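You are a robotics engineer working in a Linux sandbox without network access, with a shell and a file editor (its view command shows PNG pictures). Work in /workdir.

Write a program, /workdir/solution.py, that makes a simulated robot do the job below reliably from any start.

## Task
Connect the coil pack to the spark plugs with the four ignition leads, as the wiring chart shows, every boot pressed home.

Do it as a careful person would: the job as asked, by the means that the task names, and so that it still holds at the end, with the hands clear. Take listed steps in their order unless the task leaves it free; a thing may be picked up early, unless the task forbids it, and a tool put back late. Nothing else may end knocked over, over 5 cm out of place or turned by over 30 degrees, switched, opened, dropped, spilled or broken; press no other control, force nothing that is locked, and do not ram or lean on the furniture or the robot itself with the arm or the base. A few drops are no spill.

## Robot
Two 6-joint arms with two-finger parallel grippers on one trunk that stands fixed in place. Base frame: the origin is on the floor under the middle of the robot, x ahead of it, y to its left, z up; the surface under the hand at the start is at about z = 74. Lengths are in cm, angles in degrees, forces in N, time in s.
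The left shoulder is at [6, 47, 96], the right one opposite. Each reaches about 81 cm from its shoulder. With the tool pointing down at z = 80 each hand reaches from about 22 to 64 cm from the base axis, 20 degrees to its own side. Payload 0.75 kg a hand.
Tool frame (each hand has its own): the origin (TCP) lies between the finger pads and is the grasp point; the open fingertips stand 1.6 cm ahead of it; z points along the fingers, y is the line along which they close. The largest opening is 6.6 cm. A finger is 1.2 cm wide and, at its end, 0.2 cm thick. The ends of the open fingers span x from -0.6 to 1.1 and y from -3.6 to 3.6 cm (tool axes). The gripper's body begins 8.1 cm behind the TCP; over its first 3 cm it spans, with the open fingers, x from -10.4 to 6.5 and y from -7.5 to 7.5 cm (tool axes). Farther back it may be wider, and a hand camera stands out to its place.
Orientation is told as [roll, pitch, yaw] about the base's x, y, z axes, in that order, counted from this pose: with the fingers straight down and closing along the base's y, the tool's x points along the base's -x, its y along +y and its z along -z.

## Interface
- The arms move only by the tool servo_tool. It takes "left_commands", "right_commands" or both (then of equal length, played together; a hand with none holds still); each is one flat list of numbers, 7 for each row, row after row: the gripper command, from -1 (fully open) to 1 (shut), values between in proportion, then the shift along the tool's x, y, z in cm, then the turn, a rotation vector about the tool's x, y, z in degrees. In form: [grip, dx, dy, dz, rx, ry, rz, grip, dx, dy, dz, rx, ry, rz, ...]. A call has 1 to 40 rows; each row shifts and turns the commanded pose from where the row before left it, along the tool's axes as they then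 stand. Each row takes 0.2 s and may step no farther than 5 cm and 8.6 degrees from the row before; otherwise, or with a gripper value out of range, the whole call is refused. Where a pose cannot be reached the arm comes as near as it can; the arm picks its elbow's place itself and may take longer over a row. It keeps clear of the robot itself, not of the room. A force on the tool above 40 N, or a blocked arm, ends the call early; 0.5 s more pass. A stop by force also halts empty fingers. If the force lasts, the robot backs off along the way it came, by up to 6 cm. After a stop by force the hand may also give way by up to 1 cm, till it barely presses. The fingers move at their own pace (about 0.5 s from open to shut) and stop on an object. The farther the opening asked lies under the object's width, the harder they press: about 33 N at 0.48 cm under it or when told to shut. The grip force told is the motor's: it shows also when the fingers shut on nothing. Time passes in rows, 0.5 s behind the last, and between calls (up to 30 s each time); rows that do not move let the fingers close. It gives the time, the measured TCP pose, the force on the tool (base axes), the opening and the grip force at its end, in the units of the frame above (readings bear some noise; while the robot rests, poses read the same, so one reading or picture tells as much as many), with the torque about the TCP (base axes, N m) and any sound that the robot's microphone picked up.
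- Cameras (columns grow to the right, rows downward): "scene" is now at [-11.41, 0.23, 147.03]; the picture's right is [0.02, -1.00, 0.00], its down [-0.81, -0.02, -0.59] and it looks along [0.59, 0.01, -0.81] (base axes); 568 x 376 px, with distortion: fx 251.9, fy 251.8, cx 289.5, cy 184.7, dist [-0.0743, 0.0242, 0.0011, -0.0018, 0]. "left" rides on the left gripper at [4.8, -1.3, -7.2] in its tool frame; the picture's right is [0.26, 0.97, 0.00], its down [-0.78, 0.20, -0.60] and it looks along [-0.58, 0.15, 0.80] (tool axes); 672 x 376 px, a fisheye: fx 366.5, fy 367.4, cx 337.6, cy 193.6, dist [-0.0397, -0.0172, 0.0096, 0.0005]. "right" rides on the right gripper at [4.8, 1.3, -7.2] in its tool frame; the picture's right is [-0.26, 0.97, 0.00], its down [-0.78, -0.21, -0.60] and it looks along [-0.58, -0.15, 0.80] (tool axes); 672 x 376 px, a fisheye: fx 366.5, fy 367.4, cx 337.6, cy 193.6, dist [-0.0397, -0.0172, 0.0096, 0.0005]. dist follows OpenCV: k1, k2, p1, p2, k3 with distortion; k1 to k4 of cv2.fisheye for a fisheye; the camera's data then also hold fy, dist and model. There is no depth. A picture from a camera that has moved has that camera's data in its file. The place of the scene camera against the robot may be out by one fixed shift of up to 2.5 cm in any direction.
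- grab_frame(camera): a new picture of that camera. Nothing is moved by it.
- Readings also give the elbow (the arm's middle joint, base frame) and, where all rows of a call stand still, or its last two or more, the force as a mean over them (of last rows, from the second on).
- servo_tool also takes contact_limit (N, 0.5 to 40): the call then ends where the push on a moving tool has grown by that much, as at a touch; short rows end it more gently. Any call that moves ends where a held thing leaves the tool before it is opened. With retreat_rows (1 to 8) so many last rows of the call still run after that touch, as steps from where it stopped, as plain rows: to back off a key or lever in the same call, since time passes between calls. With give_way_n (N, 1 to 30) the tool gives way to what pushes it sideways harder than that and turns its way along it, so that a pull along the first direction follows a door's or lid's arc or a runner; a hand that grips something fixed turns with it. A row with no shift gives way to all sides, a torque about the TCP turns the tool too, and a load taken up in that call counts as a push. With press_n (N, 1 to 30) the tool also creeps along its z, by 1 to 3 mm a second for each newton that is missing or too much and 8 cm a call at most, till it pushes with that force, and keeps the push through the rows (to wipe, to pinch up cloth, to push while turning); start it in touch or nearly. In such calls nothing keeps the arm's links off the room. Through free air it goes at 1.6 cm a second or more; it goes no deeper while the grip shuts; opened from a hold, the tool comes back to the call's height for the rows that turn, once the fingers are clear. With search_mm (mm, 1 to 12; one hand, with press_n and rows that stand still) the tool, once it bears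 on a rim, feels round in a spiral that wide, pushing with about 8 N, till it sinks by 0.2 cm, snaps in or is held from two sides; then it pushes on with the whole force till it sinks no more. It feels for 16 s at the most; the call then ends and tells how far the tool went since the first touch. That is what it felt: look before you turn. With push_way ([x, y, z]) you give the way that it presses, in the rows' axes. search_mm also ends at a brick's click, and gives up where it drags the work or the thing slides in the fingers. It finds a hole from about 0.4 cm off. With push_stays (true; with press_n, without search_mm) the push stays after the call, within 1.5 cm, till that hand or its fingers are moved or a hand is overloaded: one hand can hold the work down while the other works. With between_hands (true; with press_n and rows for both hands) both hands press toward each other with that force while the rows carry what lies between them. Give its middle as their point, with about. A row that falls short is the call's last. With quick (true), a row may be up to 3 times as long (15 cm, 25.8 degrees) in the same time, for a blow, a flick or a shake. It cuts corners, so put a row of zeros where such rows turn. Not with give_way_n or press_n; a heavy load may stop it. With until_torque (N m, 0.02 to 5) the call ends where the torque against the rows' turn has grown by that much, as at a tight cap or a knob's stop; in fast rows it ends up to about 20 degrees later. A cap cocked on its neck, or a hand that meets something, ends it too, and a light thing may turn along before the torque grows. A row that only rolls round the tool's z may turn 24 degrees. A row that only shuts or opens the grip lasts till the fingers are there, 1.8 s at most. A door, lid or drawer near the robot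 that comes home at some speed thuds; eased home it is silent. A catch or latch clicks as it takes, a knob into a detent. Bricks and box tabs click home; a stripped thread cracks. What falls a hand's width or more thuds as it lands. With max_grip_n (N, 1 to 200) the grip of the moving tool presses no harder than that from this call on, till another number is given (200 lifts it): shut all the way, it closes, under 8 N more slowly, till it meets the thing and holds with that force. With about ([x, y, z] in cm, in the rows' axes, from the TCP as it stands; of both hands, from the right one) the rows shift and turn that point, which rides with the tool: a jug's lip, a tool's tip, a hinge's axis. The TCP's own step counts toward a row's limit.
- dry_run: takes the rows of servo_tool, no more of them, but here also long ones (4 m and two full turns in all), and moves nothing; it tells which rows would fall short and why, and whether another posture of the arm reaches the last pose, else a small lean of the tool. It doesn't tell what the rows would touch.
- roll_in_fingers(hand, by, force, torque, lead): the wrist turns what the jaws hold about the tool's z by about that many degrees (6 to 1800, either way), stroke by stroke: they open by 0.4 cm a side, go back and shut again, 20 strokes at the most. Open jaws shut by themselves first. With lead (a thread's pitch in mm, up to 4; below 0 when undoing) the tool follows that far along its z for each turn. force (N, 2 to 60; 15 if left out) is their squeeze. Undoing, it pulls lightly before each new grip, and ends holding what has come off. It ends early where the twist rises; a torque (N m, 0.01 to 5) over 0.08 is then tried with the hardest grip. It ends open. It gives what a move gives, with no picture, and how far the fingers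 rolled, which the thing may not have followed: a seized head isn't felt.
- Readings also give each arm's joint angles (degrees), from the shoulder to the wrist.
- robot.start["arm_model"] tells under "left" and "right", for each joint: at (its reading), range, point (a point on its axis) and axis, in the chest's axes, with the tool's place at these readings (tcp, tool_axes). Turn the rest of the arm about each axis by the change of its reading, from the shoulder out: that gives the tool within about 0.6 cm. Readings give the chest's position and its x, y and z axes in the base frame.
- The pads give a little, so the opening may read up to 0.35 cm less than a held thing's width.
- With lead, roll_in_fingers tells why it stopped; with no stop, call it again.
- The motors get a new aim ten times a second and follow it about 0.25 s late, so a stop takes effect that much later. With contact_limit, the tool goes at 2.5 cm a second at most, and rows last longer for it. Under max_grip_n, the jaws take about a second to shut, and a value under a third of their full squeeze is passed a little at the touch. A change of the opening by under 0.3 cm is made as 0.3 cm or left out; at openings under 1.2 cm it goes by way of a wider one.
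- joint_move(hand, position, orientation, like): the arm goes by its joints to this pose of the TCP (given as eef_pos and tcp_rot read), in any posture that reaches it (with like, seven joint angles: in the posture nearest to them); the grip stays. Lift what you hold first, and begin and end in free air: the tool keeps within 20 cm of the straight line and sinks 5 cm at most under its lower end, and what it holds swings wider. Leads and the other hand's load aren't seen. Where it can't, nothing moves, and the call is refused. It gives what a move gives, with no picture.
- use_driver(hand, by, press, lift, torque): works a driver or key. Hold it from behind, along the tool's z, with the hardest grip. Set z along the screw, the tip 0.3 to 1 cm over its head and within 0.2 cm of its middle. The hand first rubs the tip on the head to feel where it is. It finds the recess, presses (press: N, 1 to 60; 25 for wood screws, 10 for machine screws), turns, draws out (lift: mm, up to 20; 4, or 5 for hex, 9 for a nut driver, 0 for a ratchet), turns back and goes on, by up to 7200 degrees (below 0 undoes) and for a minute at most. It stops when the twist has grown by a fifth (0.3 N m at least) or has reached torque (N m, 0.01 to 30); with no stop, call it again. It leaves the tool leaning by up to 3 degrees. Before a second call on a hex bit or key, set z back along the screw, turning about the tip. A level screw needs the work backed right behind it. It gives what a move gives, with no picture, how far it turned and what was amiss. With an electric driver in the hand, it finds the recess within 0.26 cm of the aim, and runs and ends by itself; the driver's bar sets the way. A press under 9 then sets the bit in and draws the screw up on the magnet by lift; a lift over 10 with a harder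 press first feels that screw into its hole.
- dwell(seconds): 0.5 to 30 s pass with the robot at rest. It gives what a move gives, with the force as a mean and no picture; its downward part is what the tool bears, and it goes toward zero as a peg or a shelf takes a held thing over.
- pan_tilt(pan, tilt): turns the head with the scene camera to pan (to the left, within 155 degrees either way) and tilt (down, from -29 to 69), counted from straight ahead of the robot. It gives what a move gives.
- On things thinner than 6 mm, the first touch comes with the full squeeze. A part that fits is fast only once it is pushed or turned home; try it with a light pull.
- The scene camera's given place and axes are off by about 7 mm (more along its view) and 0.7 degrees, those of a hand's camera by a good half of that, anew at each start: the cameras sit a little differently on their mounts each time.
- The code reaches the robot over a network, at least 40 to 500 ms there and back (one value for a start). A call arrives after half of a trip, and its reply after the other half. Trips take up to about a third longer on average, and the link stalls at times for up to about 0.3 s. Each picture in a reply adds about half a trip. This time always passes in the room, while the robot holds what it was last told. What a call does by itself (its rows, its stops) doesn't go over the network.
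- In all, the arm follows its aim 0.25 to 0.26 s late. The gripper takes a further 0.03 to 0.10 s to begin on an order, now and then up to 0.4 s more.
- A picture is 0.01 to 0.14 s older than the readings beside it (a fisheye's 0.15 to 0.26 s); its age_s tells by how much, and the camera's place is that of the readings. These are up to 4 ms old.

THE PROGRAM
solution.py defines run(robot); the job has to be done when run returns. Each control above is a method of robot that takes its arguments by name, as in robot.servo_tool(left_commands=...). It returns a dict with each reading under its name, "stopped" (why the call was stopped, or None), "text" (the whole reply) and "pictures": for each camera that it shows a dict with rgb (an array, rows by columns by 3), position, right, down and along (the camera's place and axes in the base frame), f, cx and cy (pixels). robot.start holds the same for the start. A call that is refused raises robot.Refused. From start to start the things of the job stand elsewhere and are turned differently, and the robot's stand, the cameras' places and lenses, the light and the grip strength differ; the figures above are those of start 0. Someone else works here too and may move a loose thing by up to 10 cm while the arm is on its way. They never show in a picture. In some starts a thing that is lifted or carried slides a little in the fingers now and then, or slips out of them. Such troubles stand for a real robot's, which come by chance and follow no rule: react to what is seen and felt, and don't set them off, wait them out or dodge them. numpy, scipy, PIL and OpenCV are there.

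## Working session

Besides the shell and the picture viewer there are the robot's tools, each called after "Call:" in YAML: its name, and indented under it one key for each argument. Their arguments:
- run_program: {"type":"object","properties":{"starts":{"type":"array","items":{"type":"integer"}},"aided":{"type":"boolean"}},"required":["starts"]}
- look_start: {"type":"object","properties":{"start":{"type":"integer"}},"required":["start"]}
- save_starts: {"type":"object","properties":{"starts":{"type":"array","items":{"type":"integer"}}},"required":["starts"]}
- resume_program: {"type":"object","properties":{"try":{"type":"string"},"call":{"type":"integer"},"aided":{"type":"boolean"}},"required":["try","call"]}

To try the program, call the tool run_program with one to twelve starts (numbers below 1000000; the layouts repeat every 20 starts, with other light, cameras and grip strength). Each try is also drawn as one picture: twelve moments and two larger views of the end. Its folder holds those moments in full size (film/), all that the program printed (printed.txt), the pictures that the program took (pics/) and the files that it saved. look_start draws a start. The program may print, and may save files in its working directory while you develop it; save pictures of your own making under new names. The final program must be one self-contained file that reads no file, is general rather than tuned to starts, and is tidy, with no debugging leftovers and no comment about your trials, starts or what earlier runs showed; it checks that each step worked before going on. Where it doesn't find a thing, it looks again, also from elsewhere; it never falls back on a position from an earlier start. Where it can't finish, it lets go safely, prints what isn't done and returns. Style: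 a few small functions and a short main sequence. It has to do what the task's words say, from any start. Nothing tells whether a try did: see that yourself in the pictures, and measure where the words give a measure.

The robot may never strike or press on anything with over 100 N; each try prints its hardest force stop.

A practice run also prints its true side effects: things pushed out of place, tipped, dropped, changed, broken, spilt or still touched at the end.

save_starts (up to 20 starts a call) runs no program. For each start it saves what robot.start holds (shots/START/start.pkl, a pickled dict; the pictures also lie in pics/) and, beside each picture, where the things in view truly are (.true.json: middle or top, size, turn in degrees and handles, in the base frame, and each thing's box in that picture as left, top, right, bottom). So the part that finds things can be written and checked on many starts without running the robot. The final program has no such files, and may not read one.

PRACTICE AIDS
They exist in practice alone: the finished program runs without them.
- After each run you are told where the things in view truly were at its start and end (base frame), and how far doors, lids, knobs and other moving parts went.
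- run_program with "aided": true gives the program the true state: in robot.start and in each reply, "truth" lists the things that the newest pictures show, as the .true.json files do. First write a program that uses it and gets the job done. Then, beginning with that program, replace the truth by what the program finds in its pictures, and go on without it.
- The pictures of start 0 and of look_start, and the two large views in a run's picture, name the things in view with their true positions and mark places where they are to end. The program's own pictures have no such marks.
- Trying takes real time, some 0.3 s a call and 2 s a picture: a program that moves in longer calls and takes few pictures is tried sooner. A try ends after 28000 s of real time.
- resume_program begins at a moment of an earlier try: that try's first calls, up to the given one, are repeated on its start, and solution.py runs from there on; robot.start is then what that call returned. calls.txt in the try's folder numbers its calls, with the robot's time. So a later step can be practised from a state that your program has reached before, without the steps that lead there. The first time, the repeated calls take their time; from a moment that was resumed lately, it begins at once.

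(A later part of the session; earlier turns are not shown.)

```bash
cd /workdir && cat src/40_room.py src/50_hand.py
```

```text
# ---------------------------------------------------------------- moving about and looking

ROBOT_BOXES = np.array([[[-40, -65, 0], [18.5, 65, 83]], [[-2, 39, 0], [14, 55, 100]], [[-2, -55, 0], [14, -39, 100]]])


class Cell:
    """The robot and what it knows of the room."""

    def __init__(self, robot):
        self.robot = robot
        self.arms = [Arm(robot, "left"), Arm(robot, "right")]
        self.random = np.random.default_rng(0)
        self.engine = self.chart = self.chart_home = self.wiring = None
        self.sightings = []
        self.fitted = {}  # the leads on the engine, by well
        self.loose = {arm: [] for arm in self.arms}  # the leads that lie about
        self.home = set()  # the wells and towers whose boots are pressed home
        self.mishaps = []  # the tool poses that were tried in vain
        self.mind()

    def other(self, arm):
        return self.arms[arm is self.arms[0]]

    def hole(self, name):
        return apply(self.engine, {**WELLS, **TOWERS}[name])

    def plugged(self, boot):
        """Whether this is one of the boots that have been plugged in."""
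        seats = [self.hole(name) + (boot.kind.grip - boot.kind.depth) * UP for name in self.home | set(self.fitted)]
        return any(norm(boot.middle - seat) < 1.6 * boot.kind.radius for seat in seats)

    def mind(self, **exceptions):
        """Makes the known leads the obstacles."""
        leads = itertools.chain(self.fitted.values(), *self.loose.values())
        self.obstacles = cKDTree(np.vstack([np.zeros(3)] + [lead.points(**exceptions) for lead in leads]))

    def from_things(self, points):
        """Each point's distance from the engine and the chart; from anywhere these may be, till they are found."""
        if self.engine is None:
            return points[..., 2] - TABLE - 10
        local = apply(inv(self.engine), points)
        if self.chart is None:
            chart = np.maximum(0.85 * (8.5 - local[..., 0]) + 0.4 * local[..., 2], np.abs(local[..., 1]) - 36)
            chart = np.maximum(chart, local[..., 2] - 28)
        else:
            chart = box_distance(apply(inv(self.chart), points), CHART_BOX) - 0.7
        return np.minimum(box_distance(local, ENGINE_BOXES), chart)

    def from_room(self, points):
        return np.minimum.reduce([self.from_things(points), box_distance(points, ROBOT_BOXES), points[..., 2] - TABLE])

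    def from_leads(self, points, reach=4):
        return np.minimum(self.obstacles.query(points, distance_upper_bound=reach)[0], reach) - CABLE_RADIUS

    def from_arm(self, arm, points):
        elbow, wrist, T = arm.chain(arm.q)
        hand = box_distance(apply(inv(T), points), hand_boxes(arm.read("width")))
        share = np.clip(dot(points - elbow, wrist - elbow) / dot(wrist - elbow, wrist - elbow), 0, 1)
        return np.minimum(hand, norm(points - elbow - share * (wrist - elbow), axis=-1) - 4.5)

    def clearances(self, arm, q, opening, load=None):
        """How far the fingers (with their load) and the rest of the hand stay from solid things, and all from leads."""
        elbow, wrist, T = arm.chain(q)
        carried = apply(T, np.zeros((0, 3)) if load is None else load)
        forearm = np.linspace(elbow, wrist, 7, axis=-2) - 4 * UP
        parts = np.hstack([apply(T, finger_points(opening)), carried]), np.hstack([apply(T, HAND_POINTS), forearm])
        solid = [np.minimum(self.from_room(p), self.from_arm(self.other(arm), p) - 2).min(-1) for p in parts]
        near = self.obstacles.data[cKDTree(apply(T, [0, 0, -8])).query(self.obstacles.data)[0] < 15]
        hand = box_distance(apply(inv(T), near), hand_boxes(opening)).min(-1, initial=4) - CABLE_RADIUS
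        return np.stack([*solid, np.minimum(hand, self.from_leads(np.hstack([carried, forearm])).min(-1))], -1)

    def route(self, arm, goal, load=None, strain=None):
        """A way to the goal in joint space, bent to keep clear of things; None if there is none."""
        start, wanted = arm.q, np.array([2.5, 3.0, 2.0])
        least = np.minimum(self.clearances(arm, np.array([start, goal]), arm.opening, load).min(0), wanted)

        def way(bends, steps):
            t = np.linspace(0, 1, steps + 1)[:, None]
            bend = (bends[..., None, :6] * (1 - t) + bends[..., None, 6:] * t) * np.abs(np.sin(np.pi * t)) ** 0.8
            return start + (goal - start) * t + bend

        def judge(q):
            clear = self.clearances(arm, q.reshape(-1, 6), arm.opening, load).reshape(*q.shape[:-1], 3)
            T = arm.tool(q)
            faults = short(clear, wanted) ** 2 @ [2, 2, 1] + 20 * short(clear[..., 2], 0.3)
            faults += 0.3 * short(arm.ease(q), 3) ** 2 + (strain(T) if strain else 0)
            lengths = norm(np.diff(T[..., :3, 3], axis=-2), axis=-1) + 0.1 * norm(np.diff(q, axis=-2), axis=-1)
            return ((0.3 + faults[..., 1:] + faults[..., :-1]) * lengths).sum(-1), clear.min(-2), arm.ease(q).min(-1)

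        best, spread = np.zeros(12), np.tile([7, 6, 9, 12, 12, 12], 2)
        _, clear, ease = judge(way(best, 24))
        if (clear < least - 0.1).any() or ease < 0 or strain:
            bends = np.tile(grid(np.arange(-36, 37, 12), np.arange(-30, 21, 10), np.arange(-30, 46, 15), [0], [0], [0]), 2)
            for steps in (14, 17, 20, 23, 26, 30):
                elite = bends[np.argsort(judge(way(bends, steps))[0])[:8]]
                best, spread = elite[0], 0.6 * spread + 0.25 * elite.std(0)
                bends = best + spread * np.vstack([np.zeros(12), self.random.normal(size=(50, 12))])
            _, clear, ease = judge(way(best, 30))
        if (clear[:2] < np.minimum(least[:2], 1.2) - 0.4).any() or ease < min(-4, arm.ease(start) - 1):
            return None
        fine = way(best, 200)
        effort = np.maximum(norm(np.diff(arm.tool(fine)[:, :3, 3], axis=0), axis=-1) / 3.5,
                            np.abs(np.diff(fine, axis=0)).max(-1) / 7).cumsum() * (1 if load is None else 1.5)
        shares = (1 - np.cos(np.linspace(0, np.pi, int(1.25 * effort[-1]) + 3)[1:])) / 2
        return fine[1:][np.searchsorted(effort / effort[-1], shares)]

    def travel(self, arm, goal, **options):
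        path = self.route(arm, goal, **options)
        if path is None:
            raise Trouble(f"the {arm.side} arm finds no way to {arm.tool(goal)[:3, 3].round()}")
        arm.follow(path)

    def resting(self, arm):
        return arm.solve(pose(spin(2, -20 * arm.sign) @ TOOL_DOWN, [29, 40 * arm.sign, 104]))

    def rest(self, arm):
        if np.abs(arm.q - self.resting(arm)).max() > 6:
            self.travel(arm, self.resting(arm))
        arm.opening = WIDEST

    def snapshot(self, arm):
        """A picture from a hand at rest, placed by the arm's joints."""
        with suppress(Trouble):
            arm.send([arm.aim])
        view = View(self.robot.grab_frame(camera=arm.side)["pictures"][arm.side])
        view.q_read = arm.solve(view.T @ inv(arm.mount))
        view.T = arm.camera(view.q_read)
        view.block(arm.T, finger_boxes(arm.read("width") + 0.2 * (arm.opening == 0), 20))
        return view

    def look(self, arm, anchor=True):
        """A picture from a hand that knows what is hidden in it; placed by the engine's marks where these show."""
        view, other = self.snapshot(arm), self.other(arm)
        view.block(other.T, np.vstack([HAND_BOXES, finger_boxes(other.read("width"), 12)]))
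        view.block(self.engine, ENGINE_BOXES)
        if self.chart is not None:
            view.block(self.chart, CHART_BOX)
        if anchor:
            register(view, self.engine, rough=False)
        return view

    def aimed(self, arm, target, azimuth, elevation, roll, distance):
        """The joint angles that point the hand's camera at a target."""
        R = spin(2, azimuth) @ spin(1, elevation)
        eye = target - R[..., 0] * np.expand_dims(distance, -1)
        R = R @ spin(0, roll) @ FLANGE @ spin(2, 90 + 15 * arm.sign) @ spin(0, -8)
        return arm.solve(pose(R, eye) @ inv(arm.mount @ nudge(arm.errors[12:])))

    def safe_to_look(self, arm, q):
        q = q[arm.ease(q) > 3]
        return q[(self.clearances(arm, q, WIDEST) > [4.5, 4.5, 3]).all(-1)] if len(q) else q

    def go_to_first(self, arm, postures):
        """Moves the open hand to the first of the postures that it finds a way to."""
        arm.opening = WIDEST
        path = next((p for p in (self.route(arm, q) for q in postures[:4]) if p is not None), None)
        if path is not None:
            arm.follow(path)
        return path is not None

    def viewpoints(self, arm, targets, distance, lowest):
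        """Postures to look from, and what each would tell about the places of the targets."""
        n, draw = 1500, self.random.uniform
        aims = targets.mean(0) + (self.random.choice(targets, n) - targets.mean(0)) * draw(0, 0.6, (n, 1))
        q = self.aimed(arm, aims + draw(-0.12, 0.12, (n, 3)) * distance, draw(-150, 60, n) * arm.sign,
                       draw(lowest, 88, n), draw(-50, 50, n), distance * draw(1, 1.35, n))
        q = self.safe_to_look(arm, q)[:220]
        T = arm.tool(q)
        pixels, _, seen = arm.field.sight(apply(inv(T), targets))
        seen &= (np.abs(pixels / arm.field.size - 0.5) < 0.46).all(-1)
        eyes = apply(T, arm.mount[:3, 3])[:, None]
        rays = (targets[:, None] + unit(eyes - targets)[:, :, None] * np.arange(1.6, 18, 1.1)[:, None])[seen]
        clear = np.minimum(self.from_things(rays), self.from_arm(self.other(arm), rays)).min(-1) > 0
        weights = seen * 1.0
        weights[seen] = clear * np.where(self.from_leads(rays, 1.2).min(-1) > 0.45, 1, 0.1)
        return q, knowledge(eyes, targets, weights)

    def watch(self, arms, targets, count, distance, lowest, earlier=()):
        """Takes that many more pictures, each from where it tells most about the places of the targets."""
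        views = list(earlier)
        for _ in range(count):
            known = 0.05 * np.eye(3) + sum(knowledge(view.eye, targets, view.sight(targets)[2]) for view in views)
            choices = []
            for arm in arms:
                q, news = self.viewpoints(arm, targets, distance, lowest)
                gain = np.linalg.slogdet(known + news)[1].mean(-1) - 0.002 * np.abs(q - arm.q).max(-1)
                choices.append((gain.max(initial=-99), arm, q[np.argsort(-gain)]))
            for _, arm, q in sorted(choices, key=lambda choice: -choice[0]):
                if self.go_to_first(arm, q):
                    views.append(self.look(arm))
                    break
        return views

    def calibrate(self, arm):
        """Takes a picture of the engine, and fits the engine's pose and both arms' errors to all such pictures."""
        view = self.snapshot(arm)
        covariance = register(view, self.engine, rough=True)
        if covariance is None:
            return
        weight = np.linalg.cholesky(inv(covariance + np.diag([0.1] * 3 + [0.05] * 3) ** 2)).T
        self.sightings.append((arm, view.q_read, inv(self.engine) @ view.T, weight))

        def unpack(x):
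            return pose(spin(2, x[0]), [x[1], x[2], TABLE]), dict(zip(self.arms, x[3:].reshape(2, -1)))

        def misfit(x):
            E, errors = unpack(x)
            seen = [W @ gap(E @ local, a.camera(q, errors[a])) for a, q, local, W in self.sightings]
            return np.r_[np.ravel(seen), x[3:] / np.tile(ERROR_DOUBT, 2)]

        x = np.r_[turn_of(self.engine[:3, :3])[2], self.engine[:2, 3], self.arms[0].errors, self.arms[1].errors]
        self.engine, errors = unpack(least_squares(misfit, x, loss="soft_l1", f_scale=2, max_nfev=8, x_scale="jac").x)
        for a in self.arms:
            a.errors = errors[a]


def knowledge(eye, targets, weights):
    """What a look from the eye tells about each target's place: much across the line of sight, nothing along it."""
    ray = unit(targets - eye)[..., None]
    return (np.eye(3) - ray * transposed(ray)) * (weights * (30 / norm(targets - eye, axis=-1)) ** 2)[..., None, None]


def find_engine(cell):
    """Clears the head's view and finds the engine roughly."""
    for arm in cell.arms:
        arm.relax()
        arm.line(arm.tool(cell.resting(arm)), step=3)
    for tilt in (52, 45, 60):
        cell.robot.pan_tilt(pan=0, tilt=tilt)
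        cell.engine = spot_engine(View(cell.robot.grab_frame(camera="scene")["pictures"]["scene"]))
        if cell.engine is not None:
            return
    raise Trouble("the engine is not in sight")


def calibrate_arms(cell):
    """Lets each hand look at the engine from many sides, which tells how far its readings are off."""
    changes = grid((0, -12, 12, -25, 25), (0, -10, 10, -20), (0, -25, 25), (0, 4, 8))
    changes = changes[np.argsort(norm(changes / [12, 10, 25, 4], axis=-1))]
    for arm in cell.arms:
        for wish in ((25, 55, 0), (55, 35, 0), (60, 65, 70), (90, 60, 30), (-10, 40, 0), (0, 70, -60), (30, 28, -30)):
            angles = (np.r_[wish, 28] + changes) * [-arm.sign, 1, -arm.sign, 1]
            if cell.go_to_first(arm, cell.safe_to_look(arm, cell.aimed(arm, apply(cell.engine, [-7, 0, 5]), *angles.T))):
                cell.calibrate(arm)
        cell.rest(arm)
        if sum(sighting[0] is arm for sighting in cell.sightings) < 4:
            raise Trouble(f"the {arm.side} hand's camera does not find the engine")


def find_chart(cell):
    """Finds the chart, and reads from it which tower belongs to each well."""
    place, views = np.r_[apply(cell.engine, [12, 0, 0])[:2], 0], []
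    angles = grid(np.arange(-40, 41, 10), (25, 33, 41), (-25, 0, 25), (34, 38, 42))
    angles = angles[np.argsort(norm((angles - [0, 30, 0, 38]) / [15, 10, 15, 6], axis=-1))]
    for arm, aside in zip(itertools.cycle(cell.arms), (0, 0, -7, 7, 9, -9, -18, 18)):
        target = apply(chart_pose(place), [0, aside - 2, 17])
        if cell.go_to_first(arm, cell.safe_to_look(arm, cell.aimed(arm, target, *angles.T))):
            views.append(cell.look(arm))
            cell.rest(arm)
            place, count = locate_chart(views, place)
            cell.wiring = len(views) > 1 and count >= 7 and read_chart(views, chart_pose(place))
            if cell.wiring:
                cell.chart = cell.chart_home = chart_pose(place)
                return
    raise Trouble("the wiring chart cannot be read")


# ---------------------------------------------------------------- taking, carrying and plugging in a boot

def pinched(kind, tilt, depth):
    """A boot in the tool frame, held that deep with the fingers tilted toward its tip."""
    way = spin(1, -tilt)[:, 0]
    return Boot(kind, np.array([0.35, 0, depth]) + kind.grip * way, way)


def placements(held, tip, way, step=5):
    """All the tool poses that give the held boot this tip and way."""
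    def frame(axis):
        across = np.linalg.svd(axis[None])[2][1]
        return np.column_stack([axis, across, np.cross(axis, across)])

    R = frame(way) @ spin(0, np.arange(0, 360, step)) @ frame(held.way).T
    return pose(R, tip - R @ held.tip)


def backed(T, by):
    return T @ pose(np.eye(3), [0, 0, -by])


def lead_in(T):
    """The pose from which a hand comes in to hover at the pose T."""
    return shifted(T, 1.5 * UP - 6 * unit(T[..., :3, 2] * [1, 1, 0]))


def awkwardness(cell, arm, stages):
    """A cost for each of the candidates that pass through these stages (poses, opening); infinite if one cannot."""
    postures = [arm.solve(T) for T, _ in stages]
    ease = np.min([arm.ease(q) for q in postures], 0)
    cost, able = np.full(len(ease), np.inf), ease > 0
    if not able.any():
        return cost
    clear = np.min([cell.clearances(arm, q[able], opening) for q, (_, opening) in zip(postures, stages)], 0)
    faults = short(clear, [0.05, 1.6, 1.0]) ** 2 @ [30, 2, 3] + short(ease[able], 13) ** 2 / 30
    faults += 0.5 * short(150, np.abs(postures[0][able, 3] + postures[0][able, 5]))  # unwinding would wrap the cable
    for mishap in cell.mishaps:
        off = inv(mishap) @ stages[0][0][able]
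        faults += 4 * (norm(off[:, :3, 3], axis=-1) < 9) * np.exp(-(norm(turn_of(off[:, :3, :3]), axis=-1) / 18) ** 2)
    cost[able] = np.where((clear > [-0.15, 0.5, -1]).all(-1), faults + 30 * short(clear[:, 2], 0.1), np.inf)
    return cost


def berth(cell, arm, held, hole, hanging=None):
    """The best tool pose with the held boot home in the hole, and its cost. What hangs beside it must find a footing."""
    T = placements(held, hole - held.kind.depth * UP, -UP)
    shut, loose = 2 * held.kind.radius, 2 * held.kind.radius + 0.9
    bowed, hover = T @ nudge([0, -3, 0, 0, 0, 0]), shifted(T, (held.kind.depth + 2.5) * UP)
    stages = [(T, loose), (bowed, loose), (backed(T, 6), loose), (hover, shut), (lead_in(hover), shut)]
    cost = awkwardness(cell, arm, stages) + 0.5 * (1 - T[:, :3, 2] @ arm.T[:3, 2])
    if hanging is not None:
        foot = apply(inv(cell.engine) @ T, hanging)[:, :2]
        from_wells = np.min([norm(foot - well[:2], axis=-1) for well in WELLS.values()], 0)
        crowded = short(cell.from_leads(apply(T, hanging) + 4 * UP, 7), 5.5)
        cost += np.minimum((short([4, 12.5], np.abs(foot)) ** 2).sum(-1) + short(from_wells, 3) ** 2 + crowded ** 2, 10)
    return T[cost.argmin()], cost.min()


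def lay_at(cell, arm, held, middles, ways, rise, costs=0):
    """The best tool pose that lays what is held in one of these places, coming from above, and its cost."""
    T = np.array([placements(held, middle + held.kind.grip * way, way, 10) for middle, way in zip(middles, ways)])
    cost = (10 * T[..., 2, 1] ** 2 + np.reshape(costs, (-1, 1))).ravel()
    T, loose = T.reshape(-1, 4, 4), 2 * held.kind.radius + 0.9
    cost += awkwardness(cell, arm, [(T, loose), (shifted(T, rise * UP), loose)])
    return T[cost.argmin()], cost.min()


def lay_by(cell, arm, held, plugged=None):
    """The best tool pose that lays what is held in a free lane on the table, and its cost.
    If the lead's other end is a plugged boot, the lane lies within the cable's reach."""
    if plugged is None:
        x, y, heading = grid((33, 37), np.arange(24, 49, 4) * arm.sign, (165, 180, 195)).T
    else:
        heading = np.arange(100, 161, 15) * arm.sign
        x, y, _ = (plugged.tip + 19 * spin(2, heading)[..., 0]).T
    middles, ways = np.column_stack([x, y, np.full(len(x), TABLE + 1.8)]), spin(2, heading)[..., 0]
    lanes = middles[:, None] - ways[:, None] * np.linspace(-7, 2 if plugged else 22, 8)[:, None] + 2 * UP
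    crowded = (short(np.minimum(cell.from_things(lanes), cell.from_leads(lanes, 10)), 9) ** 2).mean(-1)
    freest = np.argsort(crowded)[:4]
    return lay_at(cell, arm, held, middles[freest], ways[freest], 5 if plugged else 21, 0.3 * crowded[freest])


def approach(T, boot):
    """The way from a grasp back to where the hand comes from."""
    z = T[..., :3, 2]
    return unit(0.6 * UP - unit(z - boot.way * dot(z, boot.way)))


@dataclass(eq=False)
class Grasp:
    arm: Arm
    boot: Boot
    T: np.ndarray
    held: Boot
    cost: float


def plan_grasp(cell, arm, boot, tilts, onward, sink):
    """The grasp of a boot that best suits its place, a push down by sink, and the pose that onward finds for it."""
    kind, best = boot.kind, Grasp(arm, boot, None, None, np.inf)
    for tilt, depth in itertools.product(tilts or kind.tilts, (0.7, 1.2)):
        held = pinched(kind, tilt, depth)
        T = placements(held, boot.tip, boot.way)
        shifts = [k * approach(T, boot) for k in (0, 1.5, 3.5, 6)] + [-sink * UP] * (sink > 0)
        cell.mind(aimed_at=boot)
        cost = awkwardness(cell, arm, [(shifted(T, shift), 2 * kind.radius + 1.4) for shift in shifts])
        cost += kind.cost + 0.02 * abs(tilt - kind.tilts[0]) + 3 * (depth - 0.7) + 3 * T[:, 2, 1] ** 2
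        if cost.min() < best.cost:
            cell.mind(carried=boot)
            total = cost.min() + (onward(cell, arm, held)[1] if onward else 0)
            best = min(best, Grasp(arm, boot, T[cost.argmin()], held, total), key=lambda grasp: grasp.cost)
    cell.mind()
    return best


def best_grasp(cell, arms, boots, onward=None, tilts=None, sink=0):
    """The best grasp of any of the boots by any of the arms; None if there is none."""
    options = [plan_grasp(cell, arm, boot, tilts, onward, sink) for arm in arms for boot in boots]
    return min((grasp for grasp in options if np.isfinite(grasp.cost)), key=lambda grasp: grasp.cost, default=None)


def look_again(cell, arm, boot):
    """How far the boot is from where it was thought to be, as the hand finds it from close by."""
    view = cell.look(arm, anchor=False)
    ray = unit(boot.middle - view.eye)

    def prior(tips, ways):
        return -0.3 * ((tips - boot.kind.grip * ways - boot.middle) @ ray) ** 2 - 8 * ((ways - boot.way) @ ray) ** 2

    found = fit_boot([view, view], boot, 0.35, 5, prior)
    shift = found.middle - boot.middle
    if boot.kind is PIECE:
        shift -= found.way * dot(shift, found.way)
    if found.score < 0.4 or norm(shift) > 1.2:
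        raise Trouble(f"the {boot.kind.name} is not seen where it was")
    return shift


def take(cell, grasp):
    """Closes the fingers on the boot."""
    if grasp is None:
        raise Trouble("no hand can get at the lead")
    arm, boot, kind = grasp.arm, grasp.boot, grasp.boot.kind
    back = approach(grasp.T, boot)
    arm.opening = 2 * kind.radius + 1.4
    cell.rest(cell.other(arm))
    cell.travel(arm, arm.solve(shifted(grasp.T, 6 * back)))
    shift = look_again(cell, arm, boot)
    T = shifted(grasp.T, shift - UP * min(shift[2], 0) * (abs(boot.way[2]) < 0.5))
    arm.line(shifted(T, 2.5 * back), step=1.5)
    arm.settle(np.zeros(3), T[:3, 3] + 2.2 * back, T[:3, :3], 0.4)
    arm.line(shifted(T, 0.8 * back), step=0.8)
    arm.settle(np.zeros(3), T[:3, 3] + 0.6 * back, T[:3, :3], 0.2, tries=4)
    arm.settle(np.zeros(3), T[:3, 3], T[:3, :3], 0.13, tries=5)
    arm.fingers(0)
    check_grip(arm, kind)
    arm.trail, arm.snapped = [arm.q], False


def check_grip(arm, kind):
    if not 1.2 * kind.radius - 0.2 < arm.read("width") < 2 * kind.radius + 0.3:
        raise Trouble(f"the {arm.side} hand does not hold the {kind.name} properly")


def let_go(cell, arm, opening):
    """Opens the fingers and draws the hand back."""
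    arm.relax()
    arm.fingers(opening)
    arm.trail = None
    T = arm.T
    ways = unit(-T[:3, 2] + np.outer([0.15, 0.6, 2], UP))
    paths = [arm.solve(shifted(T, np.outer(np.arange(1, 8, 1.3), way))) for way in ways]
    merits = [min(arm.ease(q).min(), -2) + min(cell.clearances(arm, q[2:], opening)[:, :2].min(), 0.5) for q in paths]
    arm.follow(paths[np.argmax(merits)], contact_limit=33)


def hoist(cell, arm, held):
    """Lifts a loose lead till it hangs free."""
    T = arm.T
    dip, inward = np.cross(T[:3, :3] @ held.way, -UP), unit((arm.shoulder - T[:3, 3]) * [1, 1, 0])
    moves = [(angle * dip, rise * UP + k * inward) for angle, rise in ((15, 25), (35, 23), (0, 27), (25, 15))
             for k in (0, 4, 8)]
    stages = [np.array([pose(turn(share * r) @ T[:3, :3], T[:3, 3] + share * shift) for r, shift in moves])
              for share in (0.4, 0.7, 1)]
    cost = awkwardness(cell, arm, [(stage, 2 * held.kind.radius) for stage in stages]) + 0.3 * np.arange(len(moves))
    arm.line(stages[-1][cost.argmin()], step=1.5)
    check_grip(arm, held.kind)


def dangling(cell, held, aside):
    """A cost for the tool poses in which a lead that hangs from the held boot would drag on something."""
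    def strain(T):
        bend = apply(T, held.at(held.kind.length + 11) + aside)
        tail = bend[..., None, :] - np.outer(np.arange(0, 25, 4), UP)
        return (short(np.minimum(cell.from_room(tail), cell.from_leads(tail)), 2.5) ** 2).sum(-1)
    return strain


def tethered(held, plugged):
    """A cost for the tool poses that stretch a plugged lead, or lift its end so high that it may hook other cables."""
    def strain(T):
        tip = apply(T, held.tip)
        return short(25, norm(tip - plugged.middle, axis=-1)) ** 2 + short(TABLE + 14, tip[..., 2]) ** 2
    return strain


def bring(cell, arm, held, T, strain):
    """Moves what is held to a tool pose."""
    load = np.vstack([held.points()[::2], held.at(held.kind.length + np.arange(1, 5))])
    cell.travel(arm, arm.solve(T), load=load, strain=strain)
    check_grip(arm, held.kind)


def carry(cell, arm, held, hole, strain=None, hanging=None):
    """Brings the held boot upright over the hole, fingers first."""
    T, cost = berth(cell, arm, held, hole, hanging)
    if np.isinf(cost):
        raise Trouble(f"the {arm.side} hand has no room to plug in the {held.kind.name}")
    T = shifted(T, (held.kind.depth + 2.5) * UP)
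    bring(cell, arm, held, lead_in(T), strain)
    arm.line(T, step=1.2)


def measure(cell, arm, held, hole):
    """The boot's pose in the fingers, as seen by this hand and from two sides by the other."""
    guess, y = held.moved(arm.T), arm.T[:3, 1]
    guess.squash = np.eye(3) - np.outer(y, y) * short(arm.read("width") / (2 * held.kind.radius - 0.15), 1)
    targets = np.vstack([guess.at(np.linspace(0, held.kind.depth + 0.3, 4)), hole + 0.5 * UP])
    views = cell.watch([cell.other(arm)], targets, 2, 21, 12, [cell.look(arm)])
    found = max((fit_boot(views, guess, *doubt) for doubt in ((0.15, 3), (0.5, 12))), key=lambda boot: boot.score)
    return found.moved(inv(arm.T))


def lean(arm, held):
    """The rotation vector that stands the held boot on its tip."""
    return np.degrees(np.cross(arm.T[:3, :3] @ held.way, -UP))


def sunk(arm, held, hole):
    return (hole - apply(arm.T, held.tip))[2]


def enter(arm, held, hole):
    """Lowers the tip into the hole in small steps. Tells whether it went in."""
    R, stalls = turn(lean(arm, held)) @ arm.T[:3, :3], 0
    arm.settle(held.tip, hole + 0.35 * UP, R, 0.08)
    for _ in range(14):
        off = apply(arm.T, held.tip) - hole
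        step = 0.45 if off[2] < -0.4 else 0.22 if norm(off[:2]) < 0.1 or off[2] < -0.2 else 0
        arm.correct(held.tip, hole + (off[2] - step) * UP, R)
        depth = sunk(arm, held, hole)
        stalls = stalls + 1 if step and depth + off[2] < 0.06 and depth > -0.2 else 0
        if stalls == 2 or depth > min(0.55 * held.kind.depth, 1.6):
            break
    arm.press(7, arm.aim[:3, :3], circle=0.2)
    return sunk(arm, held, hole) > 0.45


def press_home(arm, held, hole):
    """Presses harder and harder till the boot snaps in."""
    if held.kind is BLACK:
        arm.trail = None  # it stands in its well by itself, so there is no need to take it back
    R = arm.read_pose()[:3, :3]
    for force in (13, 17, 20, 23, 26, 28, 30):
        if arm.snapped or sunk(arm, held, hole) > held.kind.depth + 0.6:
            break
        arm.press(force, R, twist=4)
    if not arm.snapped and sunk(arm, held, hole) < held.kind.depth - 0.1:
        raise Trouble(f"the {held.kind.name} does not snap in")
    arm.press(13, R, twist=1)


def plug_in(cell, arm, held, hole):
    """Lines up the held boot, which hovers over the hole, and presses it home."""
    for _ in range(6):
        found = measure(cell, arm, held, hole)
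        if found.score < 0.3:
            continue
        surprise, held = norm(found.tip - held.tip) + 8 * norm(found.way - held.way), found
        R = turn(lean(arm, held)) @ arm.T[:3, :3]
        home = arm.solve(pose(R, hole - held.kind.depth * UP - R @ held.tip))
        if arm.ease(home) < -3 or cell.clearances(arm, home[None], 2 * held.kind.radius)[0, 1] < 0.2:
            carry(cell, arm, held, hole)
            continue
        arm.line(pose(R, hole + 1.3 * UP - R @ held.tip), step=0.8)
        check_grip(arm, held.kind)
        if surprise > 1.1:
            continue
        if enter(arm, held, hole):
            return press_home(arm, held, hole)
        arm.relax()
        arm.line(shifted(arm.T, 2 * UP), step=0.8)
    raise Trouble(f"the {held.kind.name} does not go into its hole")
```

```bash
cd /workdir && cat src/10_geometry.py src/30_arm.py; cat dev/build.sh dev/part.sh dev/hooks.py dev/full.py
```

```text
"""Connects the coil pack to the spark plugs as the wiring chart shows.

Lengths are in cm, angles in degrees, forces in N. Poses are 4 x 4 matrices in the base frame.
"""
import itertools
from contextlib import suppress
from dataclasses import dataclass, field
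from functools import cached_property, lru_cache, partial

import cv2
import numpy as np
from numpy.linalg import inv, norm
from scipy.optimize import least_squares, linear_sum_assignment
from scipy.spatial import cKDTree
from scipy.spatial.transform import Rotation

TABLE = 74.0
UP = np.array([0.0, 0.0, 1.0])
TOOL_DOWN = np.diag([-1.0, 1.0, -1.0])


class Trouble(Exception):
    """A step did not work out."""


# ---------------------------------------------------------------- geometry

def unit(v):
    return np.asarray(v, float) / (norm(v, axis=-1, keepdims=True) + 1e-12)


def dot(a, b):
    return (a * b).sum(-1, keepdims=True)


def transposed(R):
    return np.swapaxes(R, -1, -2)


def spin(axis, angle):
    """The rotation about the x, y or z axis (0, 1, 2). Like most helpers here, it also takes whole arrays."""
    c, s = np.cos(np.radians(angle)), np.sin(np.radians(angle))
    i, j = (axis + 1) % 3, (axis + 2) % 3
    R = np.zeros(np.shape(angle) + (3, 3))
    R[..., axis, axis], R[..., i, i], R[..., j, j], R[..., j, i], R[..., i, j] = 1, c, c, s, -s
    return R


def turn(vector):
    return cv2.Rodrigues(np.radians(np.asarray(vector, float)))[0]


def turn_of(R):
    return Rotation.from_matrix(R).as_rotvec(degrees=True)


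def pose(R, p):
    T = np.zeros(np.broadcast_shapes(np.shape(R)[:-2], np.shape(p)[:-1]) + (4, 4))
    T[..., :3, :3], T[..., :3, 3], T[..., 3, 3] = R, p, 1
    return T


def nudge(d):
    """The pose made of a rotation vector and a shift."""
    return pose(turn(d[:3]), d[3:6])


def gap(A, B):
    """The rotation vector and shift that lead from pose A to pose B, in A's axes."""
    D = inv(A) @ B
    return np.r_[turn_of(D[:3, :3]), D[:3, 3]]


def shifted(T, by):
    return pose(T[..., :3, :3], T[..., :3, 3] + by)


def apply(T, points):
    shift = T[..., :3, 3] if T.ndim == 2 or np.ndim(points) == 1 else T[..., None, :3, 3]
    return np.asarray(points, float) @ transposed(T[..., :3, :3]) + shift


def between(A, B, step):
    """Evenly spaced poses on the straight way from A to B, without A."""
    d = gap(A, B)
    n = int(max(1, np.ceil(norm(d[3:]) / step), np.ceil(norm(d[:3]) / 6)))
    return np.array([A @ nudge(d * k / n) for k in range(1, n + 1)])


def grid(*axes):
    return np.stack(np.meshgrid(*axes, indexing="ij"), -1).reshape(-1, len(axes)).astype(float)


def box_distance(points, boxes):
    """Each point's distance from the nearest box, negative inside."""
    distance, xyz = np.inf, np.moveaxis(points, -1, 0).astype(np.float32, order="C")
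    for low, high in np.float32(boxes):
        outside = np.array([np.maximum(a - x, x - b) for a, x, b in zip(low, xyz, high)])
        distance = np.minimum(distance, norm(np.maximum(outside, 0), axis=0) + np.minimum(outside.max(0), 0))
    return distance


def short(have, want):
    """How far a measure falls short of what is wanted."""
    return np.maximum(np.subtract(want, have), 0)


def best_apart(points, scores, spacing, count):
    """The indices of the best points that keep the spacing from each other."""
    scores, chosen = np.array(scores, float), []
    while len(chosen) < count and np.isfinite(scores).any():
        chosen.append(scores.argmax())
        scores[norm(points - points[chosen[-1]], axis=-1) < spacing] = -np.inf
    return chosen


# ---------------------------------------------------------------- cameras

class View:
    """A picture together with the lens and the pose of the camera that took it."""

    def __init__(self, picture):
        self.rgb = picture["rgb"].astype(np.float32)
        self.size = np.array(self.rgb.shape[1::-1])
        self.fisheye = picture["model"] == "fisheye"
        self.k = picture["dist"]
        self.focal = np.array([picture["f"], picture["fy"]])
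        self.centre = np.array([picture["cx"], picture["cy"]])
        u, _, v = np.linalg.svd(np.column_stack([picture[a] for a in ("right", "down", "along")]))
        self.T = pose(u @ v, picture["position"])
        self.depth = np.full(self.size[::-1] // 4, 999, np.float32)  # how far each ray runs clear of known things

    @property
    def eye(self):
        return self.T[:3, 3]

    def distort(self, xy):
        k, r2 = self.k, (xy ** 2).sum(-1, keepdims=True)
        if self.fisheye:
            return xy * (1 + r2 * (k[0] + r2 * (k[1] + r2 * (k[2] + r2 * k[3]))))
        p = np.array([k[3], k[2]])
        return xy * (1 + r2 * (k[0] + r2 * (k[1] + r2 * k[4])) + 2 * (xy @ p)[..., None]) + r2 * p

    def pixels(self, points, T=None):
        T = self.T if T is None else T
        P = (np.asarray(points, float) - T[:3, 3]) @ T[:3, :3]
        xy, z = P[..., :2], P[..., 2:]
        xy = unit(xy) * np.arctan2(norm(xy, axis=-1, keepdims=True), z) if self.fisheye else xy / np.maximum(z, 1)
        return self.distort(xy) * self.focal + self.centre

    def rays(self, pixels):
        seen = (np.asarray(pixels, float) - self.centre) / self.focal
        xy = seen.copy()
        for _ in range(6):
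            xy += seen - self.distort(xy)
        r = norm(xy, axis=-1, keepdims=True)
        v = [unit(xy) * np.sin(r), np.cos(r)] if self.fisheye else [xy, np.ones_like(r)]
        return unit(np.concatenate(v, -1)) @ self.T[:3, :3].T

    def on_plane(self, pixels, point, normal=UP):
        v = self.rays(pixels)
        return self.eye + v * (((point - self.eye) @ normal) / (v @ normal))[..., None]

    def block(self, T, boxes):
        """Notes that these boxes, given in the frame T, hide what lies behind them."""
        pixels = grid(*map(range, self.depth.shape))[:, ::-1] * 4 + 1.5
        eye, rays = apply(inv(T), self.eye), self.rays(pixels) @ T[:3, :3]
        for box in boxes[[box_distance(eye, [box]) > 0.5 for box in boxes]]:
            ends = (box[:, None] - eye) / (rays + 1e-9)
            near, far = ends.min(0).max(-1), ends.max(0).min(-1)
            self.depth = np.minimum(self.depth, np.where((near < far) & (near > 0), near, 999).reshape(self.depth.shape))

    def sight(self, points):
        """The points' pixels, their size in cm a pixel, and whether they are in plain view."""
        pixels, distance = self.pixels(points), norm(points - self.eye, axis=-1)
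        x, y = np.moveaxis(np.clip(pixels // 4, 0, self.size // 4 - 1).astype(int), -1, 0)
        inside = ((pixels > 1) & (pixels < self.size - 2)).all(-1)
        return pixels, distance / self.focal[0], inside & (distance < self.depth[y, x] + 0.6)


def sample(image, pixels):
    """The image's values at fractional pixels."""
    px = np.asarray(pixels, np.float32)
    flat = np.resize(px.reshape(-1, 2), (px.size // 2048 + 1, 1024, 2))
    values = cv2.remap(image, flat, None, cv2.INTER_LINEAR, borderMode=cv2.BORDER_REPLICATE)
    return values.reshape(-1, *image.shape[2:])[:px.size // 2].reshape(px.shape[:-1] + image.shape[2:])


def peak(scores):
    """The best place in a map of scores, as an offset from its middle, and the score there."""
    y, x = np.unravel_index(scores.argmax(), scores.shape)
    if not (0 < x < scores.shape[1] - 1 and 0 < y < scores.shape[0] - 1):
        return np.zeros(2), 0.0
    w = scores[y - 1:y + 2, x - 1:x + 2].astype(float)
    mixed = (w[2, 2] + w[0, 0] - w[0, 2] - w[2, 0]) / 4
    H = [[w[1, 2] + w[1, 0] - 2 * w[1, 1] - 1e-9, mixed], [mixed, w[2, 1] + w[0, 1] - 2 * w[1, 1] - 1e-9]]
    fine = -np.linalg.solve(H, [(w[1, 2] - w[1, 0]) / 2, (w[2, 1] - w[0, 1]) / 2])
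    return np.array([x, y]) + np.clip(fine, -1, 1) - (np.array(scores.shape[::-1]) - 1) / 2, w[1, 1]


# ---------------------------------------------------------------- the arms

FLANGE = np.array([[0.0, 0.0, 1.0], [0.0, 1.0, 0.0], [-1.0, 0.0, 0.0]])
MID_POSTURE = np.array([55.0, 25.0, 80.0, 0.0, 70.0, 20.0])
ERROR_DOUBT = np.r_[1.2, 1.0, 1.2, 3.0, 2.0, 3.0, [0.3] * 6, [0.4] * 3, [0.35] * 3]
SAG = np.array([0.0, -0.6, -0.2, 0.0, 0.0, 0.0])  # the lead that a joint needs against gravity
FRICTION = np.array([0.25, 0.55, 0.45, 0.25, 0.2, 0.3])  # and against its friction
WIDEST = 6.6
HAND_BOXES = np.array([[[-2.3, -7.7, -10], [2.3, 7.7, -7.5]], [[2.3, -2.5, -9.5], [6.5, 2.5, -7.2]],
                       [[-10.4, -3, -13.5], [0, 3, -10]], [[-3.5, -3.5, -22], [3.5, 3.5, -10]]])
HAND_POINTS = np.vstack([grid(*map(np.linspace, low, high, np.int_((high - low) / 3.2) + 2)) for low, high in HAND_BOXES])
FINGER = np.array([[1.6, -0.5, 1.1, 0.25], [0, -0.9, 1.5, 0.9], [-1.5, -1.4, 1.9, 1.6], [-3, -2, 2.4, 2.3],
                   [-5.3, -2.7, 3.1, 2.8]])  # sections: z, from x, to x, thickness


def finger_sections(z):
    return [np.interp(-z, -FINGER[:, 0], FINGER[:, k]) for k in (1, 2, 3)]


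def finger_points(opening):
    """Points along the edges of both fingers, in the tool frame."""
    z = np.array([1.6, 0.8, 0, -1, -2, -3.2, -4.5, -6])
    x0, x1, thick = finger_sections(z)
    return np.vstack([np.column_stack([x, side * (opening / 2 + out * thick), z])
                      for side in (-1, 1) for x in (x0, x1) for out in (0, 1)])


def finger_boxes(opening, slices):
    """Both fingers as stacks of boxes in the tool frame."""
    z = 1.6 - 9.1 * np.linspace(0, 1, slices + 1) ** 1.5
    x0, x1, thick = finger_sections((z[1:] + z[:-1]) / 2)
    inner = np.full(slices, opening / 2)
    return np.vstack([np.transpose([[x0, y0, z[1:]], [x1, y1, z[:-1]]], (2, 0, 1))
                      for y0, y1 in ((inner, inner + thick), (-inner - thick, -inner))])


def hand_boxes(opening):
    """The hand as boxes in the tool frame, with the gap between its fingers filled."""
    one, other = np.split(finger_boxes(opening, 5), 2)
    return np.vstack([HAND_BOXES, np.stack([other[:, 0], one[:, 1]], 1)])


class Arm:
    """One arm. Its poses and joint angles q are the true ones: readings corrected by the calibration."""

    def __init__(self, robot, side):
        model = robot.start["arm_model"][side]
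        points = np.array(model["point"])
        upper = points[3] - points[1]
        self.robot, self.side, self.sign = robot, side, 1 if side == "left" else -1
        self.mirror = np.array([-self.sign, 1, 1, -self.sign, 1, -self.sign])
        self.shoulder = points[1] + robot.start["chest position"]
        self.lengths = norm(upper), norm(points[5] - points[3]), norm(model["tcp"] - points[5])
        self.bend = np.degrees(np.arctan2(norm(upper[:2]), upper[2])) * np.sign(upper[0]) - model["at"][1]
        self.limits = np.delete(model["range"], 2, 0) + np.array([7, -7])
        self.errors = np.zeros(18)  # joint offsets, joint slopes, the camera's turn and shift on its mount
        self.reading, self.opening, self.snapped = robot.start, WIDEST, False
        self.aim = self.read_pose()
        self.field = View(robot.start["pictures"][side])  # the camera's field of view, in the tool frame
        self.field.T = self.mount = inv(self.aim) @ self.field.T
        self.field.block(np.eye(4), finger_boxes(WIDEST - 0.3, 20))
        self.trail = None  # the postures since the thing in the fingers was picked up

    def chain(self, q):
        """The elbow, the wrist and the tool's pose."""
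        a = np.moveaxis(q * self.mirror, -1, 0)
        base = spin(2, a[0])
        elbow = self.shoulder + (base @ spin(1, a[1] + self.bend - 90))[..., 0] * self.lengths[0]
        fore = base @ spin(1, a[1] + a[2] - 90)
        wrist = elbow + fore[..., 0] * self.lengths[1]
        hand = fore @ spin(0, a[3]) @ spin(1, a[4]) @ spin(0, a[5])
        return elbow, wrist, pose(hand @ FLANGE, wrist + hand[..., 0] * self.lengths[2])

    def tool(self, q):
        return self.chain(q)[2]

    def solve(self, T):
        """The joint angles for a pose, with the elbow up and the wrist bent forward; a stretched arm if too far."""
        upper, fore, hand = self.lengths
        x, y, z = np.moveaxis(apply(T, [0, 0, -hand]) - self.shoulder, -1, 0)
        fold = np.arccos(np.clip((x * x + y * y + z * z - upper ** 2 - fore ** 2) / (2 * upper * fore), -1, 1))
        lean = np.arctan2(np.hypot(x, y), z) - np.arctan2(fore * np.sin(fold), upper + fore * np.cos(fold))
        swing, lean, fold = np.degrees([np.arctan2(y, x), lean, fold])
        M = transposed(spin(2, swing) @ spin(1, lean + fold - 90)) @ T[..., :3, :3] @ FLANGE.T
        M = np.moveaxis(M, (-2, -1), (0, 1))
        wrist = np.arctan2(M[1, 0], -M[2, 0]), np.arccos(np.clip(M[0, 0], -1, 1)), np.arctan2(M[0, 1], M[0, 2])
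        return np.stack([swing, lean - self.bend, fold + self.bend, *np.degrees(wrist)], -1) * self.mirror

    def ease(self, q):
        """How many degrees the joints are from their limits and from a stretched elbow or wrist."""
        inside = np.minimum(q - self.limits[:, 0], self.limits[:, 1] - q).min(-1)
        return np.minimum.reduce([inside, q[..., 2] - 27, q[..., 4] - 12, 150 - q[..., 2]])

    def slip(self, q, errors=None):
        """What the true joint angles have beyond their readings."""
        errors = self.errors if errors is None else errors
        return errors[:6] + errors[6:12] * np.radians(q - MID_POSTURE)

    def camera(self, q_read, errors=None):
        errors = self.errors if errors is None else errors
        return self.tool(q_read + self.slip(q_read, errors)) @ self.mount @ nudge(errors[12:])

    def read(self, name):
        return self.reading[f"{self.side}_{name}"]

    def read_pose(self):
        R = Rotation.from_euler("xyz", self.read("tcp_rot"), degrees=True).as_matrix()
        return pose(R @ TOOL_DOWN, self.read("eef_pos"))

    @property
    def q(self):
        q = self.solve(self.read_pose())
        return q + self.slip(q)

    @property
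    def T(self):
        return self.tool(self.q)

    def relax(self):
        """Commands the pose that just keeps the arm where it is, which ends any push."""
        self.aim = self.tool(self.solve(self.read_pose()) + SAG)
        angles = Rotation.from_matrix(self.aim[:3, :3] @ TOOL_DOWN).as_euler("xyz", degrees=True)
        with suppress(self.robot.Refused):
            self.reading = self.robot.joint_move(hand=self.side, position=self.aim[:3, 3].tolist(),
                                                 orientation=angles.tolist(), like=self.read("joint angles"))

    def send(self, poses, **options):
        """Plays commanded poses, one a row."""
        rows = []
        for B in poses:
            d = gap(self.aim, B)
            n = int(max(1, np.ceil(norm(d[:3]) / 8.4), np.ceil(norm(d[3:]) / 4.8)))
            start = self.aim
            for k in range(1, n + 1):
                step = gap(self.aim, start @ nudge(d * k / n))
                rows.append([1 - 2 * self.opening / WIDEST, *step[3:], *step[:3]])
                self.aim = start @ nudge(d * k / n)
        for i in range(0, len(rows), 40):
            commands = {self.side + "_commands": np.ravel(rows[i:i + 40]).tolist()}
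            self.reading = self.robot.servo_tool(**commands, **options)
            self.snapped |= "snap" in str(self.reading.get("heard"))
            stopped = self.reading["stopped"] or "out of reach" in self.reading["text"] and "out of reach"
            if stopped:
                self.relax()
                raise Trouble(f"the {self.side} arm was stopped ({stopped})")

    def follow(self, path, **options):
        """Runs through true joint angles, leading each joint by what it trails."""
        if self.trail:
            self.trail += list(path)
        lead = SAG + FRICTION * np.tanh(np.diff([self.q, *path], axis=0) / 0.15)
        self.send(self.tool(path - self.slip(path - self.slip(path)) + lead), **options)

    def line(self, T, step=2.0, **options):
        self.follow(self.solve(between(self.T, T, step)), **options)

    def retrace(self):
        """Goes back the way it came since it picked something up."""
        trail, self.trail = np.array(self.trail), None
        self.follow(trail[np.abs(trail - self.q).max(1).argmin()::-1])

    def fingers(self, opening):
        self.opening = min(opening, WIDEST)
        self.send([self.aim] * 2)

    def correct(self, point, goal, R, fine=0.03):
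        """One command that takes a point of the tool frame to the goal, with a lead against the joints' friction."""
        q, read, ordered = self.q, self.solve(self.read_pose()), self.solve(self.aim)
        need = self.solve(pose(R, goal - R @ point)) - q
        need[3:] *= np.abs(need[3:]) > 0.4
        need[:3] = 0
        here = apply(self.tool(q + need), point)
        J = (apply(self.tool(q + need + np.eye(6)[:3]), point) - here).T
        need[:3] = np.linalg.solve(J, goal - here)
        least = SAG + 0.6 * FRICTION * np.sign(need)
        lead = np.where(need > 0, np.maximum(ordered - read, least), np.minimum(ordered - read, least))
        lead = np.clip(lead, SAG - 3 * FRICTION, SAG + 3 * FRICTION)
        moves = np.abs(need) * np.r_[norm(J, axis=0), 1, 1, 1] > fine
        self.send([self.tool(np.where(moves, read + need + lead, ordered))])

    def settle(self, point, goal, R, within, tries=8):
        """Works a point of the tool frame onto the goal. Returns how far off it stays."""
        for _ in range(tries):
            if norm(goal - apply(self.T, point)) < within:
                break
            self.correct(point, goal, R, within / 2)
        return norm(goal - apply(self.T, point))

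    def press(self, force, R, twist=0.0, circle=0.0):
        """Pushes straight down at the orientation R, twisting to and fro or circling, which frees what would jam."""
        phases = np.r_[0, 0, 0, np.arange(45, 721, 45), 0, 0]
        places = self.aim[:3, 3] + circle * spin(2, phases)[..., 0] * (phases > 0)[:, None]
        with suppress(Trouble):
            self.send(pose(spin(2, twist * np.sin(np.radians(phases))) @ R, places),
                      press_n=force, push_way=(-UP @ self.aim[:3, :3]).tolist(), give_way_n=1)
        self.aim = self.read_pose()
cd /workdir; cat src/[1-9]*.py dev/spy.py dev/hooks.py dev/$1.py > solution.py; cd tmp; python -c "exec(open('../solution.py').read())"
cd /workdir; (echo "RUN,CALL,WELL,STEPS=$1"; cat dev/part.py) > dev/_p.py; sh dev/build.sh _p
def bs(b): return 'None' if b is None else f"{b.kind.name.split()[1]} {b.tip.round(1)} {b.way} s{b.score:.2f}"
def ls(l): return f"[{bs(l.black)} -> {bs(l.grey)} n{len(l.cable)} top{l.cable[:,2].max():.0f}]"
def hd(arm,T): z=T[:3,2];return f"head {np.degrees(np.arctan2(z[1],z[0])):.0f} pitch {-np.degrees(np.arcsin(z[2])):.0f} q{arm.solve(T).round()}"
def tr(kind,near):
    B=[b for b in truth_boots(G['robot'].truth) if b[0] in kind.name]
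    if not B:return ''
    k,c,d=min(B,key=lambda b:norm(b[1]-near));return f"true {c+d*(3.5 if kind is BLACK else 2)-near} {d}"
g=globals()
def mark(cell): STATES[cell.robot.n]=state(cell);dump(cell)
class Cap(Exception): pass
def cap(cell):
    if cell.robot.time>CAP: raise Cap()
CAP=2400
def before(name,f):
    h=g[name]
    def w(*a,**k): f(*a,**k);return h(*a,**k)
    g[name]=w
def print(*a,**k):
    import builtins
    builtins.print(*a,**k)
    if 'file' not in k: note('PRINT',*a)
before('advance',lambda cell,well,stuck:(note('STEP',well,stuck,sorted(cell.home)),mark(cell),cap(cell)))
wrap(g,'find_chart',lambda r,cell:note('wiring',cell.wiring,len(VIEWS),'engine',cell.engine[:2,3],'chart',cell.chart[:2,3],turn_of(cell.chart[:3,:3])[2].round()))
wrap(g,'survey',lambda r,cell,arm,*a:([note(' survey',len(VIEWS),ls(l),pinned(l,r)) for l in r],keep('survey',leads=r,upto=len(VIEWS))))
wrap(g,'plan_grasp',lambda r,cell,arm,boot,*a:note(' plan',arm.side,boot.kind.name.split()[1],'%.1f'%r.cost,'' if r.T is None else hd(arm,r.T)+f" {r.held.way} {r.held.middle[2]:.1f}"))
wrap(g,'look_again',lambda r,cell,arm,boot:(note(' again',len(VIEWS),r),keep('again',boots=[boot],upto=len(VIEWS))))
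wrap(g,'take',lambda r,cell,grasp:note(' took',grasp.arm.T[:3,3]-grasp.T[:3,3],'w',grasp.arm.read('width'),grasp.arm.read('grasp_force')))
wrap(g,'carry',lambda r,cell,arm,held,hole,*a,**k:note(' carried',hd(arm,arm.T),apply(arm.T,held.tip)-hole,'w',arm.read('width')))
wrap(g,'measure',lambda r,cell,arm,held,hole:(note(' measured',len(VIEWS),r.tip-held.tip,r.way-held.way,'%.2f'%r.score,'at',apply(arm.T,r.tip)-hole,arm.T[:3,:3]@r.way,tr(held.kind,hole)),keep('measure',boots=[r.moved(arm.T)],hole=hole,upto=len(VIEWS))))
wrap(g,'enter',lambda r,arm,held,hole:note(' entered',r,apply(arm.T,held.tip)-hole,arm.T[:3,:3]@held.way,arm.read('contact_force'),tr(held.kind,hole)))
wrap(g,'press_home',lambda r,arm,held,hole:note(' pressed',held.kind.name.split()[1],G['F'][-2],apply(arm.T,held.tip)-hole,arm.T[:3,:3]@held.way,arm.read('contact_force'),tr(held.kind,hole)))
wrap(g,'in_hole',lambda r,views,kind,hole:note(' in_hole',kind.name.split()[1],len(VIEWS),f"{r.tip-hole} {r.way} {r.score:.2f}"))
wrap(g,'inspect',lambda r,cell,*a:([note(' inspected',w,len(VIEWS),ls(l)) for w,l in cell.fitted.items() if cell.wiring[w] not in cell.home],keep('inspect',leads=list(cell.fitted.values()),upto=len(VIEWS))))
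before('move_lead',lambda *a:note(' MOVE_LEAD'))
before('move_end',lambda *a:note(' MOVE_END'))
wrap(g,'hoist',lambda r,cell,arm,held:note(' hoisted',arm.T[:3,3],arm.T[:3,:3]@held.way,hd(arm,arm.T)))
wrap(Arm,'press',lambda r,arm,force,*a,**k:G.__setitem__('F',G.get('F',[])[-7:]+[force]))
def _routed(r,cell,arm,goal,load=None,strain=None):
    if r is None: note('  route none',arm.side);return
    c=cell.clearances(arm,r,arm.opening,load).min(0);T=arm.tool(r)
    if load is not None or c[2]<0.8: note('  route',arm.side,len(r),'clear',c,'ease %.0f'%arm.ease(r).min(),'strain %.1f'%(strain(T).max() if strain else 0),'top %.0f'%T[:,2,3].max(),'roll',T[:,2,1].min().round(1),T[:,2,1].max().round(1))
wrap(Cell,'route',_routed)
_init=Cell.__init__
def _cell(self,robot): _init(self,robot);G['cell']=self
Cell.__init__=_cell

before('untwist',lambda *a:note(' UNTWIST'))
wrap(g,'caught',lambda r,*a:r and note(' CAUGHT'))
def chart_true(): return [(t['centre'],t['yaw'],t['tilt']) for t in G['robot'].truth or [] if 'chart' in t['name']]
SHEET=[]
def _bore(r,arm,T,seconds=0):
    cell=G['cell'];v=View(cell.robot.grab_frame(camera=arm.side)["pictures"][arm.side]);SHEET.append(255*(v.rgb[::-1,::-1][100:330,150:520]/255)**.7)
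    note(' bear',arm.T[:3,3]-T[:3,3],arm.read('contact_force'),arm.read('width'),chart_true())
    ims=SHEET+[SHEET[0]*0]*(-len(SHEET)%4);cv2.imwrite('sheet.png',np.vstack([np.hstack(ims[i:i+4]) for i in range(0,len(ims),4)])[...,::-1].astype(np.uint8))
wrap(g,'bear',_bore)
wrap(g,'track_chart',lambda r,cell,arm:note(' track',len(VIEWS),r[:2,3],turn_of(r[:3,:3])[2].round(1),chart_true()))
_run=run
def run(robot):
    try: _run(Spy(robot));note('END',sorted(G['cell'].home))
    except Cap: note('CAP',sorted(G['cell'].home))
    except Exception: note('CRASH',traceback.format_exc()[-1200:])
    dump(G['cell'])
```

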